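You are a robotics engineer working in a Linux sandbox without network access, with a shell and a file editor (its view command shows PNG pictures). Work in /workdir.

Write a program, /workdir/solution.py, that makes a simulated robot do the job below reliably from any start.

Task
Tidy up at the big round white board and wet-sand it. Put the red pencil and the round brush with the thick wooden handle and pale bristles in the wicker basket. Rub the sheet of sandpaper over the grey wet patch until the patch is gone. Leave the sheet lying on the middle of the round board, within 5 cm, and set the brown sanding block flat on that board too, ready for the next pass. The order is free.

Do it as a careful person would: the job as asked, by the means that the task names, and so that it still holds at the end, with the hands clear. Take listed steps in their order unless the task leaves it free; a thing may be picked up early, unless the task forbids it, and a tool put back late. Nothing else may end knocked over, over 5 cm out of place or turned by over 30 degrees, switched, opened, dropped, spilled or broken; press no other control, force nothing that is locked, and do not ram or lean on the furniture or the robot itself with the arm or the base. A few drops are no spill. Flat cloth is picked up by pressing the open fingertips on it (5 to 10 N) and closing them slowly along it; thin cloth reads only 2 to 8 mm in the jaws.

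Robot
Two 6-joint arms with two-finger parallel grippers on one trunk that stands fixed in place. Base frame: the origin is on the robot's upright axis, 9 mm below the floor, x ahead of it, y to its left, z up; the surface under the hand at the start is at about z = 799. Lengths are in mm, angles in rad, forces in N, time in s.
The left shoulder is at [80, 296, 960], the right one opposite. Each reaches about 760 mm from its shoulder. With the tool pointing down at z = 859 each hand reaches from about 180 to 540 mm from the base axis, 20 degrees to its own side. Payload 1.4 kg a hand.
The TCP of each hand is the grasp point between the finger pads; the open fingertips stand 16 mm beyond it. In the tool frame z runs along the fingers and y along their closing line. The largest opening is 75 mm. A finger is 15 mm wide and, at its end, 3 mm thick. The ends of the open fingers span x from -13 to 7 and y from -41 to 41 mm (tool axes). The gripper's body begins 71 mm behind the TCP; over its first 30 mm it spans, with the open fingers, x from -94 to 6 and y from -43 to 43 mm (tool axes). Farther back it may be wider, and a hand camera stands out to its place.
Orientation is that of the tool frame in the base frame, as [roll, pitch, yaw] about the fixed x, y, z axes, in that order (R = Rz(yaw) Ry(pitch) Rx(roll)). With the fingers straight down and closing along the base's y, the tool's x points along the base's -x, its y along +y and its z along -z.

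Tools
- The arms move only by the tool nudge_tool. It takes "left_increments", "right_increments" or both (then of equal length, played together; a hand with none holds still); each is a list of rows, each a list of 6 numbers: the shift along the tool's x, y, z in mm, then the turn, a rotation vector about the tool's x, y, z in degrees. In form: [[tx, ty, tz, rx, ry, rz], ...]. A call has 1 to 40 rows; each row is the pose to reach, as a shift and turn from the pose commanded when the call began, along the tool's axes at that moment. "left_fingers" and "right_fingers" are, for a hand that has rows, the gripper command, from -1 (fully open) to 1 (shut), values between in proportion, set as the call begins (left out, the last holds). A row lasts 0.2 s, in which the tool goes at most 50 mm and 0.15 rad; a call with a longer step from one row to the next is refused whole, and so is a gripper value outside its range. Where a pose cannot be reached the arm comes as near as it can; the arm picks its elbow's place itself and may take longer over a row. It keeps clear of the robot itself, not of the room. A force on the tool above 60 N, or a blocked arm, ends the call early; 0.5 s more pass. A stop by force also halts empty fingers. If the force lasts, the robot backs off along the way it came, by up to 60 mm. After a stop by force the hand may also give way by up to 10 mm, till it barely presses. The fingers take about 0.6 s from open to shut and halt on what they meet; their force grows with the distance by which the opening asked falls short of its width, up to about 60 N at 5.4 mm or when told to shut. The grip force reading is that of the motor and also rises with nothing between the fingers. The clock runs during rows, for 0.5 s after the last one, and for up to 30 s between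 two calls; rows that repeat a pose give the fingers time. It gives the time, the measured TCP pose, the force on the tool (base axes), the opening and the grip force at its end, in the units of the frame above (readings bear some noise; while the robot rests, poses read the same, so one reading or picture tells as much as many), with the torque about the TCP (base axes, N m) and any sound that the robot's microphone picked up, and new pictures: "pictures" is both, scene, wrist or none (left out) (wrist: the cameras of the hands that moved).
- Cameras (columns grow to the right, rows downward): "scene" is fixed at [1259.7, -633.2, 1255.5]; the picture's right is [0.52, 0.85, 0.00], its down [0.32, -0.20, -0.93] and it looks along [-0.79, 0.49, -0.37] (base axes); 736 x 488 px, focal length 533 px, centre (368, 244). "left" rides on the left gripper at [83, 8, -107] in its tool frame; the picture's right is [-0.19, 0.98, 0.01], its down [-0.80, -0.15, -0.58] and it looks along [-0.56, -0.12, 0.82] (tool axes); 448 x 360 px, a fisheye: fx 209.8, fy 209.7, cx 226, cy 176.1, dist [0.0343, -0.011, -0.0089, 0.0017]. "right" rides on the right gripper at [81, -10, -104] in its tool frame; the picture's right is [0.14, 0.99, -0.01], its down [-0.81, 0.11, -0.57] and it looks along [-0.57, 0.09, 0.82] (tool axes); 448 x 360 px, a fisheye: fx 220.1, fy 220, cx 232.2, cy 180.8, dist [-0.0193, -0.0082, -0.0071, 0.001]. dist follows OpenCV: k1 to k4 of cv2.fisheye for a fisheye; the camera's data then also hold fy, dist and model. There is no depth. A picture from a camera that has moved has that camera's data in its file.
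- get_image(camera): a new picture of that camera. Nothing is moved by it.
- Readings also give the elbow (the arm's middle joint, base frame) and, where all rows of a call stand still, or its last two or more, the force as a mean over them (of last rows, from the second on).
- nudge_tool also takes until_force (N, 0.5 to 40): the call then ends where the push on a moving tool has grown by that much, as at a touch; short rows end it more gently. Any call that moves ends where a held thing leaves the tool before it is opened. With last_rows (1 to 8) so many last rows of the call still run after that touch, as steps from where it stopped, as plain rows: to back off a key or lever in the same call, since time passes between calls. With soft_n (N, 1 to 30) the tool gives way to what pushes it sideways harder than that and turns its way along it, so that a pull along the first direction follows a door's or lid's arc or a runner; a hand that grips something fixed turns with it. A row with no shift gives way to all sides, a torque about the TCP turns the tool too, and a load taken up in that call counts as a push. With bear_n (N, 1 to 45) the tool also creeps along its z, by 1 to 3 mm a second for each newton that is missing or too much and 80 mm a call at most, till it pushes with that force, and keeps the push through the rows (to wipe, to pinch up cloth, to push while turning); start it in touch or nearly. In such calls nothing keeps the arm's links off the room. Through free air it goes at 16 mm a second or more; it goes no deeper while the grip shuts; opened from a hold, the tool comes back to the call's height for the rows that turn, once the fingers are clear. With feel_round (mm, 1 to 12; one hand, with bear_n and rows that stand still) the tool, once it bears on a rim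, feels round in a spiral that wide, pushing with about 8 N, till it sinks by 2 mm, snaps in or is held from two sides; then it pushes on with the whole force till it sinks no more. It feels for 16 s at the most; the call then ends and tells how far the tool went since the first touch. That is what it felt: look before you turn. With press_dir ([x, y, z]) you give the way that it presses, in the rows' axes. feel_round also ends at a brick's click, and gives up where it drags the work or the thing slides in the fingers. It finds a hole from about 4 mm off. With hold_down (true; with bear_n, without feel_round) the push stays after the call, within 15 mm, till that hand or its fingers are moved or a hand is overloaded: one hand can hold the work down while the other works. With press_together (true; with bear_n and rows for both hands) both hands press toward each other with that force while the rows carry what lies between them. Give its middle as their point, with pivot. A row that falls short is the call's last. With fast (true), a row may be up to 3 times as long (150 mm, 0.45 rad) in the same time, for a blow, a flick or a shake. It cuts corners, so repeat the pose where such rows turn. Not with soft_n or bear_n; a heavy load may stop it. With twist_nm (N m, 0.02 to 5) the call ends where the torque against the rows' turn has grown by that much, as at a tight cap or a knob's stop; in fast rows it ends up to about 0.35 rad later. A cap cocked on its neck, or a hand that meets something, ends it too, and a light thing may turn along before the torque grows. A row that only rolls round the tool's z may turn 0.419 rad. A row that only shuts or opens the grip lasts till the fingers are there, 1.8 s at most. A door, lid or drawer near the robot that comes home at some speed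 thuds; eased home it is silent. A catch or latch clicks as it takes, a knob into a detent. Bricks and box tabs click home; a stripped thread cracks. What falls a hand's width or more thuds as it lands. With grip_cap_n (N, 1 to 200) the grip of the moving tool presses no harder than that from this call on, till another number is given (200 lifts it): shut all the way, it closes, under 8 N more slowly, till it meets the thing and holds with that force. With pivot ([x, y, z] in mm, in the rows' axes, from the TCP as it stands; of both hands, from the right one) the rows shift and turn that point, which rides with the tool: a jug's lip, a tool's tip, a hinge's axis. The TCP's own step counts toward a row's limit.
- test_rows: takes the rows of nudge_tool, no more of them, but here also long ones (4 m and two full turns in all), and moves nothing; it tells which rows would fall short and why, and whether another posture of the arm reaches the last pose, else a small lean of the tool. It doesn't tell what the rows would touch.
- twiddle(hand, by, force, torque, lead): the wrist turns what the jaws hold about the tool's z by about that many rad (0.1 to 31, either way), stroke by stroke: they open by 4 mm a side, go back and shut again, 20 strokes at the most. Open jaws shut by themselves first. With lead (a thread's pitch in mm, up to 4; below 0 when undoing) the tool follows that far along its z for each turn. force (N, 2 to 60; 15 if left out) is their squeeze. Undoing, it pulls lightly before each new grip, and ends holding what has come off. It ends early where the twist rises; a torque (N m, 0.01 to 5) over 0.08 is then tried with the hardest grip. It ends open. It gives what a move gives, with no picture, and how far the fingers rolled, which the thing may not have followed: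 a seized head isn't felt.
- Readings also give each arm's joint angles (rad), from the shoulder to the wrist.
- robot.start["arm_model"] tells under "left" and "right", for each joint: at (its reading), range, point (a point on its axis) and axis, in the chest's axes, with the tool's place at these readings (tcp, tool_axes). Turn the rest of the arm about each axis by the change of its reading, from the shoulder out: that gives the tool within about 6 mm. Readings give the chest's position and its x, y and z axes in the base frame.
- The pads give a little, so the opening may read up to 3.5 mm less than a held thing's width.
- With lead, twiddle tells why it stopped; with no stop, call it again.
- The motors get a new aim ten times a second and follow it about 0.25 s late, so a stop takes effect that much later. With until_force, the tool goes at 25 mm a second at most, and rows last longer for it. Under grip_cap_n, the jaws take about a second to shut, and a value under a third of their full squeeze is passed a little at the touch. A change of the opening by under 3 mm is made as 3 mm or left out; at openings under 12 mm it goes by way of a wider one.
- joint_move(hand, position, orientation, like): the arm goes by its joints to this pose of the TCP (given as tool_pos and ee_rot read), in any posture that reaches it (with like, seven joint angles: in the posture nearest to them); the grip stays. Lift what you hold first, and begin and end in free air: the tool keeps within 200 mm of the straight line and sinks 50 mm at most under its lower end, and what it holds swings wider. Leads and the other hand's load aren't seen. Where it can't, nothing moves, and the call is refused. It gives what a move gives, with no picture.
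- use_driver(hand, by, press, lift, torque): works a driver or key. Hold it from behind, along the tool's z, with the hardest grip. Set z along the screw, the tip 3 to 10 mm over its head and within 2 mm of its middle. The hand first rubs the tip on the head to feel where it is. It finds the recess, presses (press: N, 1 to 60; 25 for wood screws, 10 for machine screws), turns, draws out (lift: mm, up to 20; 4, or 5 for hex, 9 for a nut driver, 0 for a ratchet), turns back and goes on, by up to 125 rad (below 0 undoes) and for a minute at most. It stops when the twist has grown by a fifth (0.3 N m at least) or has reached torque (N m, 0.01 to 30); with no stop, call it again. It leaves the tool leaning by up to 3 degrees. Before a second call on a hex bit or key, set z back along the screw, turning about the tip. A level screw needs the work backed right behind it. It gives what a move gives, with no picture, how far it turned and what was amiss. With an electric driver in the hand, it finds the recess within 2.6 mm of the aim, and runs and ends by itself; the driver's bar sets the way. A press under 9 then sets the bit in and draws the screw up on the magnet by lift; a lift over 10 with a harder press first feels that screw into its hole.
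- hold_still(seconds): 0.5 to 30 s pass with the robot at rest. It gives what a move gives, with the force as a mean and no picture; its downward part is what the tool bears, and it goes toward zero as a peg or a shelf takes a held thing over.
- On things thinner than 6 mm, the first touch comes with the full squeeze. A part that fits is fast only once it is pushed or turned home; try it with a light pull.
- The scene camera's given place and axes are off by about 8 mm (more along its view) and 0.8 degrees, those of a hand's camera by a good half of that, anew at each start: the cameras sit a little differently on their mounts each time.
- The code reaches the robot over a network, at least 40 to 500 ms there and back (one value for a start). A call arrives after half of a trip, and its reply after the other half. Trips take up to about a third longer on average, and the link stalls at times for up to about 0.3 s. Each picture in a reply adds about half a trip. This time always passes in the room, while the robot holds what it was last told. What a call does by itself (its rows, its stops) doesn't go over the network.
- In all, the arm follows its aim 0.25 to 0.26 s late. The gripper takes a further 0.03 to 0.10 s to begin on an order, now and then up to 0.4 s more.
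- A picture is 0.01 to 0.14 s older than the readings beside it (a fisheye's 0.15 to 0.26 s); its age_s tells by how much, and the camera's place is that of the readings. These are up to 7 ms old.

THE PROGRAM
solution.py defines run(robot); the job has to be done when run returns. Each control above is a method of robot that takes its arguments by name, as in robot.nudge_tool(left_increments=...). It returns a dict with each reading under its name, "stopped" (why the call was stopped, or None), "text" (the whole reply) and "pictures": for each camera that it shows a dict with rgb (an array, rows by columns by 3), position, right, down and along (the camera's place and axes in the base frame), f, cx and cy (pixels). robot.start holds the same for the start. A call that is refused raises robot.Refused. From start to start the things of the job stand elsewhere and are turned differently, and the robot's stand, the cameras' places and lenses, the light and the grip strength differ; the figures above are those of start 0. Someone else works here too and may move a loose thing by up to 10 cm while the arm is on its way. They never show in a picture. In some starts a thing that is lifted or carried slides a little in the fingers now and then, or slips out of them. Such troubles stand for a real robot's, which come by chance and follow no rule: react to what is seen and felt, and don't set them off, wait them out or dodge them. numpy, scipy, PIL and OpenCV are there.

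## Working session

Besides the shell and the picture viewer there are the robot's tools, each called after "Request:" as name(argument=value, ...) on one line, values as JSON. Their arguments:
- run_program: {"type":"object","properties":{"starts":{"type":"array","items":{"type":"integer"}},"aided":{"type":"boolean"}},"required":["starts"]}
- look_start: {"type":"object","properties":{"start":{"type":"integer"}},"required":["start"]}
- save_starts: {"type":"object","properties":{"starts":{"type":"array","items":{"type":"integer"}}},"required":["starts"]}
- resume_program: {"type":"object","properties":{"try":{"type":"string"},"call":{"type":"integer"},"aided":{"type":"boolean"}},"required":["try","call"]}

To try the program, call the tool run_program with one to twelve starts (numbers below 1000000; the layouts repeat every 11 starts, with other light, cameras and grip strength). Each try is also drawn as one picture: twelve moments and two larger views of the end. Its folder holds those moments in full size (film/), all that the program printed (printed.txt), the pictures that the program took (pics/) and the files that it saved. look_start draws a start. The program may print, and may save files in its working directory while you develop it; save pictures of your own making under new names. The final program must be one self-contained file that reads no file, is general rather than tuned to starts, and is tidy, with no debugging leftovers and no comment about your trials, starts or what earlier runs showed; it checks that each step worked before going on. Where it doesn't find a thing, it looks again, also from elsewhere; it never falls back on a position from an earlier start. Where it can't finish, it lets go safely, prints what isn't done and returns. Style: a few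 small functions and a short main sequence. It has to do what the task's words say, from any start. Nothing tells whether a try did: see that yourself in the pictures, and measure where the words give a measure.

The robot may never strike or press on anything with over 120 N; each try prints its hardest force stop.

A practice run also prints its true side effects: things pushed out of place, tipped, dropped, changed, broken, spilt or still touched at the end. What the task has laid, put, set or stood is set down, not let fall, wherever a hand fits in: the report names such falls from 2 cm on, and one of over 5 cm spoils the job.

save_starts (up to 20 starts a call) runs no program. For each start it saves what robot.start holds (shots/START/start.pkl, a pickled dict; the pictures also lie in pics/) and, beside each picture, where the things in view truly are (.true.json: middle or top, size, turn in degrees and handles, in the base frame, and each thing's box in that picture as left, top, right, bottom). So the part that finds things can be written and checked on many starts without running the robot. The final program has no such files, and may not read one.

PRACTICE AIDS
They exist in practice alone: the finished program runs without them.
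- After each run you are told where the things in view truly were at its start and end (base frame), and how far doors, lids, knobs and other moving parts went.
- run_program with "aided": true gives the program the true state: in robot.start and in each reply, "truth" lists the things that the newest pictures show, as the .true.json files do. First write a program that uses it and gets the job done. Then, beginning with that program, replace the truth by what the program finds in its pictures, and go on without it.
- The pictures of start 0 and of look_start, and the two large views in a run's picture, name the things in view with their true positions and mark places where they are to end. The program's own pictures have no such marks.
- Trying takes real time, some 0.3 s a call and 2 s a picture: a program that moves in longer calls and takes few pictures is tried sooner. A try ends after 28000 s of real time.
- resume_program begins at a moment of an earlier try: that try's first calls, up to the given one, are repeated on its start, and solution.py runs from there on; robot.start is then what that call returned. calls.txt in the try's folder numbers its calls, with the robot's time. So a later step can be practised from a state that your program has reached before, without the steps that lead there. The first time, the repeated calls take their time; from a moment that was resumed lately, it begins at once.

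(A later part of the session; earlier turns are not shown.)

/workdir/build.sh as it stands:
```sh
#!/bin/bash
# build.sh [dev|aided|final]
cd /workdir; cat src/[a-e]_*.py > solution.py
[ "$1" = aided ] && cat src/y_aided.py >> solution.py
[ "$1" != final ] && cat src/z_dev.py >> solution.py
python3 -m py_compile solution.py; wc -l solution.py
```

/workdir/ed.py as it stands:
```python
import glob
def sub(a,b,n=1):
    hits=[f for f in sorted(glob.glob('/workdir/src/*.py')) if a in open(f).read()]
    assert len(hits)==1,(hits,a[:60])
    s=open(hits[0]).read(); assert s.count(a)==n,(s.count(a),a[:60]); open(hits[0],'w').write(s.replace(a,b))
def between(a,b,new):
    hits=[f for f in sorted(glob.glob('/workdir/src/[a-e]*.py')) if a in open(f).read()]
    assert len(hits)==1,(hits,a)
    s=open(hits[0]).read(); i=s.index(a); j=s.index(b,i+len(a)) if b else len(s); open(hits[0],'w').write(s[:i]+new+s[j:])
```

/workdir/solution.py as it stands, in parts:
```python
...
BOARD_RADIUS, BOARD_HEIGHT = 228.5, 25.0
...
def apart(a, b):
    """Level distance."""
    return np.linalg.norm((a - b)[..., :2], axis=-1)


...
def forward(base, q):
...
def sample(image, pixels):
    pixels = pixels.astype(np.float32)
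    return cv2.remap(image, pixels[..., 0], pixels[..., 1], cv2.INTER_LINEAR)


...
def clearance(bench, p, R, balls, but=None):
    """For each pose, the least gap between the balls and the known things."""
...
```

```bash
cd /workdir && cat src/a_arm.py src/b_view.py src/d_plan.py
```

```text
"""Tidy up at the round board and wet-sand it.

The hand cameras do all the finding; the fingertips and the board's rim calibrate them.
Lengths are in mm, angles in rad and forces in N. A pose is a position and a rotation matrix.
"""
from collections import namedtuple
from contextlib import suppress

import cv2
import numpy as np
from scipy import ndimage
from scipy.optimize import least_squares
from scipy.spatial.transform import Rotation

UP = np.array([0.0, 0.0, 1.0])
TABLE_GUESS = 799.0
BOARD_RADIUS, BOARD_HEIGHT = 228.5, 25.0
BASKET_WALL = np.array([[78.0, 5.0], [135.0, 88.0]])  # radius and height of its foot and rim
BASKET_RADIUS, BASKET_FLOOR = 143.0, 14.0
STOWED = ("pencil", "brush")  # what goes in the basket

# The things to carry. holds: where they may be gripped, from the middle along the length; tips:
# height of the fingertips over the support; gap: opening before the grip; jaws: openings that
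# mean "held"; roll: largest lean of the hand about the length, in degrees.
Item = namedtuple("Item", "length width height holds tips gap jaws roll")
ITEMS = {
    "pencil": Item(172, 8, 8, holds=(-20, 0, 20), tips=0, gap=36, jaws=(3, 12), roll=0),
    "brush": Item(178, 38, 38, holds=(-45, -14, 28), tips=0, gap=64, jaws=(17, 45), roll=40),
    "block": Item(110, 62, 30, holds=(-20, 0, 20), tips=6, gap=75, jaws=(52, 69), roll=10),
}


class Trouble(Exception):
    """A step did not work."""


# ---------------------------------------------------------------- arms

UPPER_ARM, FOREARM, FOREARM_KINK, WRIST = 264.0, 252.3, 0.2401, 73.9
WRIST_TO_TCP = np.array([44.0, 0.0, 166.4])
JOINT_LOW = np.array([-2.5, -1.5, 0.52, -1.52, -1.5, -2.04])
JOINT_HIGH = np.array([2.5, 2.0, 3.0, 1.52, 1.5, 2.04])
STIFFNESS = np.array([80.0, 80.0, 80.0, 10.0, 10.0, 10.0]) * 1000  # N mm / rad
FINGERTIPS = np.array([[5.6, -39.0, 16.0], [5.6, 39.0, 16.0]])  # the corners that a camera sees


def turn(axes, *angles):
    angles = np.stack(np.broadcast_arrays(*angles), -1)
    matrices = Rotation.from_euler(axes, angles.reshape(-1, len(axes))).as_matrix()
    return matrices.reshape(angles.shape[:-1] + (3, 3))


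def heading(yaw):
    return np.stack([np.cos(yaw), np.sin(yaw), np.zeros_like(yaw)], -1)


def apart(a, b):
    """Level distance."""
    return np.linalg.norm((a - b)[..., :2], axis=-1)


def downward(yaw, pitch=0.0, roll=0.0):
    """Fingers down, closing across yaw, their tips pitched toward it, then rolled about it."""
    return turn("ZXY", yaw, roll, np.pi - pitch)


def forward(base, q):
    q = np.moveaxis(q, -1, 0)
    slopes = q[1], q[1] + q[2] - FOREARM_KINK, q[1] + q[2] + q[3]
    links = list(zip((UPPER_ARM, FOREARM, WRIST), slopes))
    out = 20 + sum(length * np.sin(slope) for length, slope in links)
    up = sum(length * np.cos(slope) for length, slope in links)
    R = turn("Z", q[0]) @ turn("YXZ", slopes[2], q[4], q[5])
    return base + heading(q[0]) * out[..., None] + UP * up[..., None] + R @ WRIST_TO_TCP, R


def inverse(base, p, R):
    x, y, z = np.moveaxis(p - R @ WRIST_TO_TCP - base, -1, 0)
    swing = np.arctan2(y, x)
    M = turn("Z", -swing) @ R
    slope = np.arctan2(M[..., 0, 2], M[..., 2, 2]) % (2 * np.pi)
    out, up = np.hypot(x, y) - 20 - WRIST * np.sin(slope), z - WRIST * np.cos(slope)
    cosine = (out ** 2 + up ** 2 - UPPER_ARM ** 2 - FOREARM ** 2) / (2 * UPPER_ARM * FOREARM)
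    bend = np.arccos(np.clip(cosine, -1, 1))
    shoulder = np.arctan2(out, up) - np.arctan2(np.sin(bend), UPPER_ARM / FOREARM + np.cos(bend))
    elbow = bend + FOREARM_KINK
    return np.stack([swing, shoulder, elbow, slope - shoulder - elbow,
                     -np.arcsin(M[..., 1, 2]), np.arctan2(M[..., 1, 0], M[..., 1, 1])], -1)


def leeway(q):
    return np.minimum(q - JOINT_LOW, JOINT_HIGH - q).min(-1)


class Arm:
    """One arm. Its true joint angles are taken to be the read ones plus self.offset."""

    def __init__(self, robot, side):
        self.robot, self.side, self.reply = robot, side, robot.start
        x, y, _ = robot.start["arm_model"][side]["point"][0]
        self.base = np.array([x, y, 0.0]) + robot.start["chest position"]
        self.command = self.read()
        self.offset = self.usual_offset = np.zeros(6)
        self.lens_shift = np.zeros(3)
        self.white = np.full(3, 220.0)
        self.load = None

    def read(self):
        R = turn("xyz", *self.reply[self.side + "_ee_rot"])
        return inverse(self.base, np.array(self.reply[self.side + "_tool_pos"]), R)

    def pose(self):
        return forward(self.base, self.read() + self.offset)

    def opening(self):
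        return self.reply[self.side + "_width"]

    def bearing(self, p):
        return np.arctan2(p[1] - self.base[1], p[0] - self.base[0])

    def exact(self, p, R):
        return inverse(self.base, p, R) - self.offset

    def joints(self, p, R, margin=0.0):
        """Angles for a pose; the fingers lean outward as far as is needed to reach it."""
        bearing = self.bearing(p)
        q = self.exact(p, turn("ZYZ", bearing, -np.arange(0, 1.2, 0.01), -bearing) @ R)
        within = leeway(q * [1, 1, 1, 1, 1, 0]) > margin
        if not within.any():
            raise Trouble("out of reach")
        return q[within.argmax()]

    def pushing(self, q, force):
        """The command with which the soft joints, standing at q, exert this force."""
        levers = (forward(self.base, q + 1e-4 * np.eye(6))[0] - forward(self.base, q)[0]) / 1e-4
        return q + levers @ force / STIFFNESS

    def follow(self, path, pace=35.0, gap=None, rest=0):
        """Pass through these joint angles at pace mm a row at the most, then rest some rows."""
        rows = [self.command]
        for q in np.clip(path, JOINT_LOW, JOINT_HIGH):
            p, R = forward(self.base, np.linspace(rows[-1], q, 9))
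            shift = np.linalg.norm(np.diff(p, axis=0), axis=1).max()
            angle = Rotation.from_matrix(R[1:] @ R[:-1].transpose(0, 2, 1)).magnitude().max()
            count = int(8 * max(shift / pace, angle / 0.12)) + 1
            rows += list(np.linspace(rows[-1], q, count + 1)[1:])
        rows = rows[1:] + rows[-1:] * rest
        for first in range(0, len(rows), 40):
            self.send(np.array(rows[first:first + 40]), gap)

    def send(self, rows, gap=None, **order):
        (p0, R0), (p, R) = forward(self.base, self.command), forward(self.base, rows)
        steps = np.c_[(p - p0) @ R0, Rotation.from_matrix(R0.T @ R).as_rotvec(degrees=True)]
        order[self.side + "_increments"] = steps.tolist()
        if gap is not None:
            order[self.side + "_fingers"] = float(np.clip(1 - gap / 37.5, -1, 1))
        try:
            self.reply = self.robot.nudge_tool(**order)
        except self.robot.Refused as refusal:
            raise Trouble(f"a move was refused: {refusal}") from refusal
        self.command = rows[-1]
        if self.reply["stopped"] or "out of reach" in self.reply["text"]:
            self.command = self.read()
            raise Trouble(self.reply["stopped"] or "the arm fell short")

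    def snap(self):
        self.send(self.command[None], pictures="wrist")
        return View(self, self.reply["pictures"][self.side])

    def grip(self, gap):
        self.follow([self.command], gap=gap, rest=4)

    def sink(self, p, R, way=UP, give=5.0):
        """Go on down toward p in small steps, steering onto the line that leaves p this way, till
        the hand is there, or stands still and trails its command by give mm more than in free
        air. Tells how far over p it is."""
        aim = forward(self.base, self.command + self.offset)[0]
        here, free_lag, stalls = self.pose()[0], 8.0, []
        for _ in range(40):
            if not stalls:
                aim += np.clip(0.4 * (p + way * (here - p)[2] - here), -4, 4)
            aim -= 5 * (UP if stalls else way)
            self.follow([self.joints(aim, R)])
            before, here = here, self.pose()[0]
            drop, lag = before[2] - here[2], here[2] - aim[2]
            if drop > 3.5:
                free_lag = np.clip(lag, 8, 14)
            stalls = stalls + [drop] if lag > free_lag + 1 else []
            stands = len(stalls) > 1 and sum(stalls[-2:]) < 2 and lag > free_lag + give
            if stands or lag > 28 or here[2] < p[2] + 2:
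                break
        return here[2] - p[2]

    def settle(self, p, R, within=2.0):
        """Go to a pose nearby and steer out the level error that the joints' friction leaves."""
        aim = p.copy()
        for _ in range(4):
            self.follow([self.joints(aim, R)], pace=15)
            if apart(p, self.pose()[0]) < within:
                break
            aim[:2] += np.clip(0.8 * (p - self.pose()[0])[:2], -8, 8)


# ---------------------------------------------------------------- hand cameras

class View:
    """A picture of a hand camera, with the means to go between its pixels and the room."""

    def __init__(self, arm, picture):
        self.base, self.q, self.opening = arm.base, arm.read(), arm.opening()
        self.rgb = picture["rgb"].astype(np.float32)
        self.focal = np.array([picture["f"], picture["fy"]])
        self.middle = np.array([picture["cx"], picture["cy"]])
        self.bulge = np.r_[picture["dist"][::-1], 1.0]
        p, R = forward(self.base, self.q)
        self.lens = (picture["position"] - p) @ R
        self.mount = R.T @ np.array([picture["right"], picture["down"], picture["along"]]).T
        self.shift_lens(arm.lens_shift)
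        self.place(arm.offset)

    def shift_lens(self, shift):
        self.lens = self.lens + shift
        self.clear = self.unhidden()

    def place(self, offset):
        self.p, self.R = forward(self.base, self.q + offset)
        self.eye = self.p + self.R @ self.lens

    def tool_pixels(self, points):
        ray = (points - self.lens) @ self.mount
        across = np.hypot(ray[..., 0], ray[..., 1]) + 1e-9
        angle = np.minimum(np.arctan2(across, ray[..., 2]), 1.4)
        scale = angle * np.polyval(self.bulge, angle ** 2) / across
        return ray[..., :2] * scale[..., None] * self.focal + self.middle

    def pixels(self, points):
        return self.tool_pixels((points - self.p) @ self.R)

    def unhidden(self):
        """1 where the picture shows the room, 0 on the hand and outside the lens's circle."""
        rows, columns = np.indices(self.rgb.shape[:2])
        rim = np.hypot(columns - self.middle[0], rows - self.middle[1])
        clear = (rim < 0.48 * self.rgb.shape[1]).astype(np.uint8)
        finger = np.array([[7, 0, 16], [7, 3, 16], [-13, 0, 16], [7, 0, -60], [7, 28, -50],
                           [7, 28, -62], [-92, 0, -55], [-92, 15, -55]]) + [0, self.opening / 2, 0]
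        body = np.array([[x, y, z] for x in (-94, 6) for y in (-50, 0, 50) for z in (-58, -150)])
        for part in (finger, finger * [1, -1, 1], body):
            cv2.fillConvexPoly(clear, cv2.convexHull(self.tool_pixels(part).astype(np.int32)), 0)
        return cv2.erode(clear, np.ones((7, 7), np.uint8), borderValue=0).astype(np.float32)


def sample(image, pixels):
    pixels = pixels.astype(np.float32)
    return cv2.remap(image, pixels[..., 0], pixels[..., 1], cv2.INTER_LINEAR)


def blur(image, sigma):
    return cv2.GaussianBlur(image, (0, 0), sigma)


def level_grid(centre, half, cell):
    """Points of a level square; x grows along its rows and y down its columns."""
    x, y = np.meshgrid(*[np.arange(-(half // cell), half // cell + 1) * cell] * 2)
    return centre + np.stack([x, y, np.zeros_like(x)], -1)


def lens_error(views):
    """How far the lens sits from its given place, by where the open fingertips show."""
    view, brightest = views[0], blur(np.max([v.rgb.max(2) for v in views], 0), 0.8)
    seen = []
    for tip in FINGERTIPS:
        points = level_grid(tip, 16, 0.5)
        shade = sample(brightest, view.tool_pixels(points))
        blobs, _ = ndimage.label(shade < np.percentile(shade, [1, 70]).mean())
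        finger = points[blobs == blobs.flat[shade.argmin()]]
        seen.append(finger[np.argsort(-finger[:, 0])[:12]].mean(0))
    scale = apart(*FINGERTIPS) / apart(*seen)
    error = FINGERTIPS.mean(0) + scale * (view.lens - np.mean(seen, 0)) - view.lens
    return error if np.linalg.norm(error) < 22 else np.zeros(3)


def paleness(view):
    return blur(np.log(view.rgb[..., 1] + view.rgb[..., 2] + 16), 0.8)


def board_white(view, board, otherwise):
    """The board's colour in this picture."""
    points = level_grid(board, BOARD_RADIUS, 10)
    at = view.pixels(points)
    shown = (sample(view.clear, at) > 0.9) & (apart(points, board) < BOARD_RADIUS - 15)
    return np.percentile(sample(view.rgb, at)[shown], 70, axis=0) if shown.sum() > 60 else otherwise


def board_guesses(views):
    """The middles of the discs that stand out palest from what is round them, best first."""
    points = level_grid(views[0].base * [1, 1, 0] + UP * (TABLE_GUESS + BOARD_HEIGHT), 1100, 8)
    radius = apart(level_grid(UP, 310, 8), UP) - BOARD_RADIUS
    pixels = [view.pixels(points) for view in views]
    weights = [sample(view.clear, at) for view, at in zip(views, pixels)]
    total = sum(w * sample(paleness(v), at) for v, at, w in zip(views, pixels, weights))
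    seen, means, cover = (sum(weights) > 0.5).astype(np.float32), [], 1.0
    mosaic = np.exp(3 * total / np.maximum(sum(weights), 0.5)) * seen
    for band in (radius < -20, (radius > 20) & (radius < 80)):
        kernel = band / band.sum()
        share = cv2.filter2D(seen, -1, kernel)
        means.append(cv2.filter2D(mosaic, -1, kernel) / np.maximum(share, 0.01))
        cover = np.minimum(cover, share)
    score = (means[0] - means[1]) * (cover > 0.5) * (apart(points, views[0].base) < 800)
    for _ in range(4):
        guess = points.reshape(-1, 3)[score.argmax()]
        score[apart(points, guess) < 60] = 0
        yield guess


def rim_marks(view, board, reach):
    """Points of the board's rim, their outward normals in the picture, and the pixels within
    reach along these at which the picture darkens most."""
    out = heading(np.linspace(0, 2 * np.pi, 120, endpoint=False))
    points = board + BOARD_RADIUS * out
    at = view.pixels(points)
    normal = (view.pixels(points + np.cross(UP, out)) - at) @ [[0, 1], [-1, 0]]
    normal /= np.linalg.norm(normal, axis=1, keepdims=True) + 1e-9
    line = at[:, None] + normal[:, None] * np.arange(-reach - 1, reach + 1.1, 0.25)[:, None]
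    shade = sample(paleness(view), line)
    fall = (shade[:, :-8] - shade[:, 8:]) * sample(view.clear, line)[:, 4:-4]
    fall *= np.exp(2 * (shade[:, :-8] - shade.max(1, keepdims=True)))
    good = (fall.max(1) > 0.06) & (sample(view.clear, at[None])[0] > 0.9)
    return points[good], normal[good], line[np.arange(len(line)), fall.argmax(1) + 4][good]


def fit_rim(views, board, offset, doubt, reaches):
    """The joint offsets and the board's middle with which the rim lands where the views show it.
    doubt: how far off each joint, the TCP and the board may be."""
    base, q = views[0].base, np.array([view.q for view in views])
    tcp = forward(base, q + offset)[0]

    def misfit(change):
        errors = []
        for view, (points, normal, edge) in zip(views, marks):
            view.place(offset + change[:6])
            error = ((view.pixels(points - found + board + change[6:]) - edge) * normal).sum(1)
            errors.append(0.7 * np.arctan(error * 4 / reach))
        drift = (forward(base, q + offset + change[:6])[0] - tcp).ravel()
        return np.concatenate([*errors, change[:6] / doubt[0], drift / doubt[1],
                               change[6:] / doubt[2]])

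    change = np.zeros(9)
    for reach in reaches:
        found = board + change[6:]
        for view in views:
            view.place(offset + change[:6])
        marks = [rim_marks(view, found, reach) for view in views]
        change = least_squares(misfit, change, x_scale=[0.01] * 6 + [3] * 3, max_nfev=12).x
    for view in views:
        view.place(offset + change[:6])
    return offset + change[:6], board + change[6:]


def find_board(views):
    """The middle of the board's top: the first guess that leads to a rim seen in the views."""
    for guess in board_guesses(views):
        board, hits = fit_rim(views, guess, np.zeros(6), (0.04, 10, 100), (30, 20, 12, 8, 5))[1], 0
        for view in views:
            points, _, edge = rim_marks(view, board, 8)
            hits += (apart(view.pixels(points), edge) < 1.2).sum()
        if hits > 110:
            return board
    raise Trouble("the board was not found")


# ---------------------------------------------------------------- planning

# way: the line along which the hand comes and goes, per mm of height; item: how the fingers take
# hold; draw: None, or the shift by which they only draw the thing along.
Grasp = namedtuple("Grasp", "cost p R pitch way item draw")
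Load = namedtuple("Load", "name grasp centre")  # centre: the held thing's, in the tool frame
CRAMPED = 9  # the cost of a grasp from which on it may pay to draw the thing elsewhere first


def hand_balls(gap):
    """Balls (x, y, z, radius in the tool frame) that cover the hand but for its fingertips."""
    finger = np.array([[-3, 3, -15, 9], [-3, 8, -35, 10], [-3, 13, -56, 12], [-45, 13, -56, 12],
                       [-31, 2, -9, 8], [-49, 6, -26, 8], [-68, 10, -43, 9], [-87, 15, -61, 9]])
    finger = finger + [0, gap / 2, 0, 0]
    half = np.r_[finger, [[-8, 29, -85, 16], [-44, 29, -85, 16], [-80, 29, -85, 16]]]
    camera_and_wrist = [[90, 0, -114, 27], [35, 0, -120, 10], [-44, 0, -125, 34], [-44, 0, -170, 58]]
    return np.r_[half, half * [1, -1, 1, 1], camera_and_wrist]


def load_balls(load):
    item = ITEMS[load.name]
    spread = np.linspace(-1, 1, 7)[:, None] * (item.length - item.width) / 2
    axis = downward(0.0, load.grasp.pitch)[0]
    return np.c_[load.centre + spread * axis, np.full(7, item.width / 2)]


def footprint(name):
    """Points over the thing's length and width, as balls of no size."""
    along, across = choices(np.linspace(-0.5, 0.5, 7), [-0.5, 0, 0.5])
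    return np.c_[along * ITEMS[name].length, across * ITEMS[name].width, np.zeros((len(along), 2))]


def to_segment(points, a, b):
    share = np.clip((points - a) @ (b - a) / ((b - a) @ (b - a)), 0, 1)
    return np.linalg.norm(points - a - share[..., None] * (b - a), axis=-1)


def clearance(bench, p, R, balls, but=None):
    """For each pose, the least gap between the balls and the known things."""
    points = p[..., None, :] + balls[:, :3] @ np.swapaxes(R, -1, -2)
    height = points[..., 2] - bench.table()

    def to_cylinder(centre, radius, top):
        return np.maximum(apart(points, centre) - radius, height - top)

    gaps = [height, to_cylinder(bench.board, BOARD_RADIUS, BOARD_HEIGHT)]
    for name, spot in bench.spots.items():
        if name == "basket":
            gaps.append(to_segment(np.stack([apart(points, spot.p), height], -1), *BASKET_WALL) - 8)
        elif name == "bottle":
            gaps.append(to_cylinder(spot.p, 45, 190))
        elif name in ITEMS and name != but:
            half = heading(spot.yaw) * (ITEMS[name].length - ITEMS[name].width) / 2
            gaps.append(to_segment(points, spot.p - half, spot.p + half) - ITEMS[name].width / 2)
    return (np.min(gaps, 0) - balls[:, 3]).min(-1)


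def awkwardness(bench, arm, path, R, name, gap):
    """Cost of poses at the end of a path: lean, nearness to other things and to the joints' ends."""
    room = clearance(bench, np.array(path), R, hand_balls(gap), but=name).min(0)
    spare = leeway(arm.exact(path[-1], R))
    faults = [np.arccos(np.clip(-R[..., 2, 2], -1, 1)) / 0.35, (18 - room) / 8, (4 - room) / 2,
              (0.3 - spare) / 0.15]
    return np.where((spare > 0.08) & (room > -15), (np.maximum(faults, 0) ** 2).sum(0), np.inf)


def choices(*ranges):
    return [values.ravel() for values in np.meshgrid(*ranges, indexing="ij")]


def plan_release(bench, arm, name, pitch, centre):
    """Cost and hand pose for setting down a thing held at this pitch, with its middle at centre
    in the tool frame: the block on a free part of the board, the others in the basket."""
    yaws = np.radians(np.arange(0, 360, 15))
    if name == "block":
        yaw, around, out = choices(yaws, yaws, [135, 150, 165])
        R = downward(yaw, pitch)
        goal = bench.board + heading(around) * out[:, None] + UP * ITEMS[name].height / 2
        room = block_room(bench, goal, yaw)
        cost = np.where(room > 5, (np.maximum(35 - room, 0) / 10) ** 2, np.inf)
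    else:
        yaw, roll, short = choices(yaws, np.radians(np.arange(-40, 41, 10)), [0, 15, 30])
        R = downward(yaw, pitch, roll)
        basket = bench.spot("basket").p
        back = np.clip(bench.first["basket"] - basket, -8, 8)  # a load nudges the light basket
        goal = basket + back - heading(arm.bearing(basket)) * short[:, None]
        goal[:, 2] = bench.table() + 24 + ITEMS[name].height / 2
        lengthwise = short * np.cos(yaw - arm.bearing(basket))
        cost = (short / 20) ** 2 + (lengthwise / 12) ** 2
    p = goal - R @ centre
    cost = cost + awkwardness(bench, arm, [p], R, name, ITEMS[name].gap - 10)
    return cost.min(), p[cost.argmin()], R[cost.argmin()]


def block_room(bench, goal, yaw):
    """How far the block, lying there, keeps from the board's rim, its middle and other things."""
    outline = goal[..., None, :] + footprint("block")[:, :3] @ turn("Z", -yaw)
    from_middle = apart(outline, bench.board)
    room = np.minimum(BOARD_RADIUS - from_middle, from_middle - 85)
    for name, radius in (("sheet", 90), ("patch", 120), ("pencil", 90), ("brush", 90)):
        if name in bench.spots:
            room = np.minimum(room, apart(outline, bench.spots[name].p) - radius)
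    if bench.wet_zone:
        room = np.minimum(room, apart(outline - bench.board, bench.wet_zone.p) - 40)
    return room.min(-1)


def best_holds(bench, arm, name, item, spot, like=None):
    """The handiest holds on the thing at this spot, best first; turned nearly as like, if given."""
    flip, pitch, roll, slide = choices([0, np.pi], np.radians(np.arange(-20, 41, 5)),
                                       np.radians(np.arange(-item.roll, item.roll + 1, 5)),
                                       item.holds)
    R = downward(spot.yaw + flip, pitch, roll)
    aside = heading(spot.yaw + flip - np.pi / 2) * np.tan(roll)[:, None]
    hold, way = spot.p + heading(spot.yaw) * slide[:, None], UP + aside
    tips = np.c_[(*choices([-10, 7], np.array([-0.5, 0.5]) * np.mean(item.jaws), [16]),)]
    lowest = (R[:, 2] @ tips.T).min(1)
    p = hold + R[..., 2] * ((item.tips - item.height / 2 - lowest) / R[:, 2, 2])[:, None]
    cost = awkwardness(bench, arm, [p + 110 * way, p + 45 * way, p], R, name, item.gap)
    cost += (slide / 22) ** 2 + (np.degrees(roll) / (item.roll + 1)) ** 2
    if item.gap > item.width:
        fingers = hold + np.multiply.outer([-1, 1], R[..., 1]) * (item.gap / 2 + 8)
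        on_the_board = bench.support(fingers, name).max(0) > spot.p[2]
        cost += 12 * on_the_board + (overhang(bench, item, spot.p + 45 * aside, spot.yaw) / 6) ** 2
    if like is not None:
        cost += (Rotation.from_matrix(like.T @ R).magnitude() / 0.15).clip(0, 2) ** 2
    return [Grasp(cost[i], p[i], R[i], pitch[i], way[i], item, None) for i in np.argsort(cost)[:40]]


def overhang(bench, item, p, yaw):
    """How far the basket's rim stands out over a thing that lies there."""
    if "basket" not in bench.spots:
        return 0
    half = heading(yaw) * (item.length - item.width) / 2
    gap = to_segment((bench.spots["basket"].p - p) * [1, 1, 0], -half, half) - item.width / 2
    return np.maximum(BASKET_RADIUS - gap, 0)


def with_release(bench, arm, name, hold, middle):
    """The hold on a thing whose middle lies there, with the cost of setting it down added."""
    release = plan_release(bench, arm, name, hold.pitch, (middle - hold.p) @ hold.R)
    return hold._replace(cost=hold.cost + release[0])


def plan_draw(bench, arm, name, like):
    """Holds on the thing's back, each with a free place nearby to draw it to."""
    item, (p, yaw) = ITEMS[name], bench.spot(name)
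    on_top = item._replace(tips=item.height - 6, gap=18, jaws=18, roll=20)
    hold = best_holds(bench, arm, name, on_top, Spot(p, yaw), like)[0]
    for length, bearing in zip(*choices([40, 70], np.radians(np.arange(0, 360, 20)))):
        there = p + length * heading(bearing)
        outward = apart(there, bench.middle()) - apart(p, bench.middle())
        if clearance(bench, there, turn("Z", yaw), footprint(name), but=name) > 3:
            then = best_holds(bench, arm, name, item, Spot(there, yaw))[0]
            cost = with_release(bench, arm, name, then, there).cost + outward / 40
            yield hold._replace(cost=CRAMPED + hold.cost + cost, draw=there - p)


def plan_grasp(bench, arm, name, like=None):
    """The handiest grasp from which the thing can also be set down or, where it lies cramped, a
    hold by which to draw it into the open."""
    spot, plans = bench.spot(name), []
    for hold in best_holds(bench, arm, name, ITEMS[name], spot, like):
        if all(plan.cost > hold.cost for plan in plans):
            plans.append(with_release(bench, arm, name, hold, spot.p))
    if all(plan.cost > CRAMPED for plan in plans):
        plans += plan_draw(bench, arm, name, like)
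    return min(plans, key=lambda plan: plan.cost)


def travel(bench, arm, p, R, gap=None, pace=35.0):
    """Go to a pose in the air, rising on the way as far as is needed to pass over things."""
    here, attitude = forward(arm.base, arm.command + arm.offset)
    tips = [[-3, side * arm.opening() / 2, 8, 10] for side in (-1, 1)]
    balls = np.r_[hand_balls(max(arm.opening(), gap or 0)), tips]
    if arm.load:
        balls = np.r_[balls, load_balls(arm.load)]
    for level in np.arange(min(here[2], p[2]), max(here[2], p[2], bench.table() + 220) + 15, 15):
        ends = [arm.joints(np.r_[at[:2], max(at[2], level)], turned)
                for at, turned in ((here, attitude), (p, R))]
        if clearance(bench, *forward(arm.base, np.linspace(*ends, 30) + arm.offset), balls).min() > 25:
            break
    arm.follow([*ends, arm.joints(p, R)], pace, gap, rest=1)
```

```bash
cd /workdir && awk 'length>100 {print FILENAME": "FNR": "length}' src/[a-e]*.py; python3 - <<'EOF'
from ed import *
sub('''    shown = (sample(view.clear, at) > 0.9) & (apart(points, board) < BOARD_RADIUS - 15)
    return np.percentile(sample(view.rgb, at)[shown], 70, axis=0) if shown.sum() > 60 else otherwise
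''','''    shown = (sample(view.clear, at) > 0.9) & (apart(points, board) < BOARD_RADIUS - 15)
    return np.percentile(sample(view.rgb, at)[shown], 70, 0) if shown.sum() > 60 else otherwise
''')
sub('''    camera_and_wrist = [[90, 0, -114, 27], [35, 0, -120, 10], [-44, 0, -125, 34], [-44, 0, -170, 58]]
    return np.r_[half, half * [1, -1, 1, 1], camera_and_wrist]
''','''    camera = [[90, 0, -114, 27], [35, 0, -120, 10]]
    wrist = [[-44, 0, -125, 34], [-44, 0, -170, 58]]
    return np.r_[half, half * [1, -1, 1, 1], camera, wrist]
''')
sub('''    """Cost of poses at the end of a path: lean, nearness to other things and to the joints' ends."""''',
'''    """Cost of poses at the end of a path: lean, nearness to things and to the joints' ends."""''')
sub('''        if clearance(bench, *forward(arm.base, np.linspace(*ends, 30) + arm.offset), balls).min() > 25:
''','''        poses = forward(arm.base, np.linspace(*ends, 30) + arm.offset)
        if clearance(bench, *poses, balls).min() > 25:
''')
EOF
awk 'length>100 {print FILENAME": "FNR": "length}' src/[a-e]*.py; bash build.sh dev; cp solution.py sol_v31.py; python3 -m pyflakes solution.py 2>&1 | head
```

```text
src/d_plan.py: 16: 101
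src/d_plan.py: 59: 101
src/d_plan.py: 181: 103
1222 solution.py
python3.13: No module named pyflakes
```

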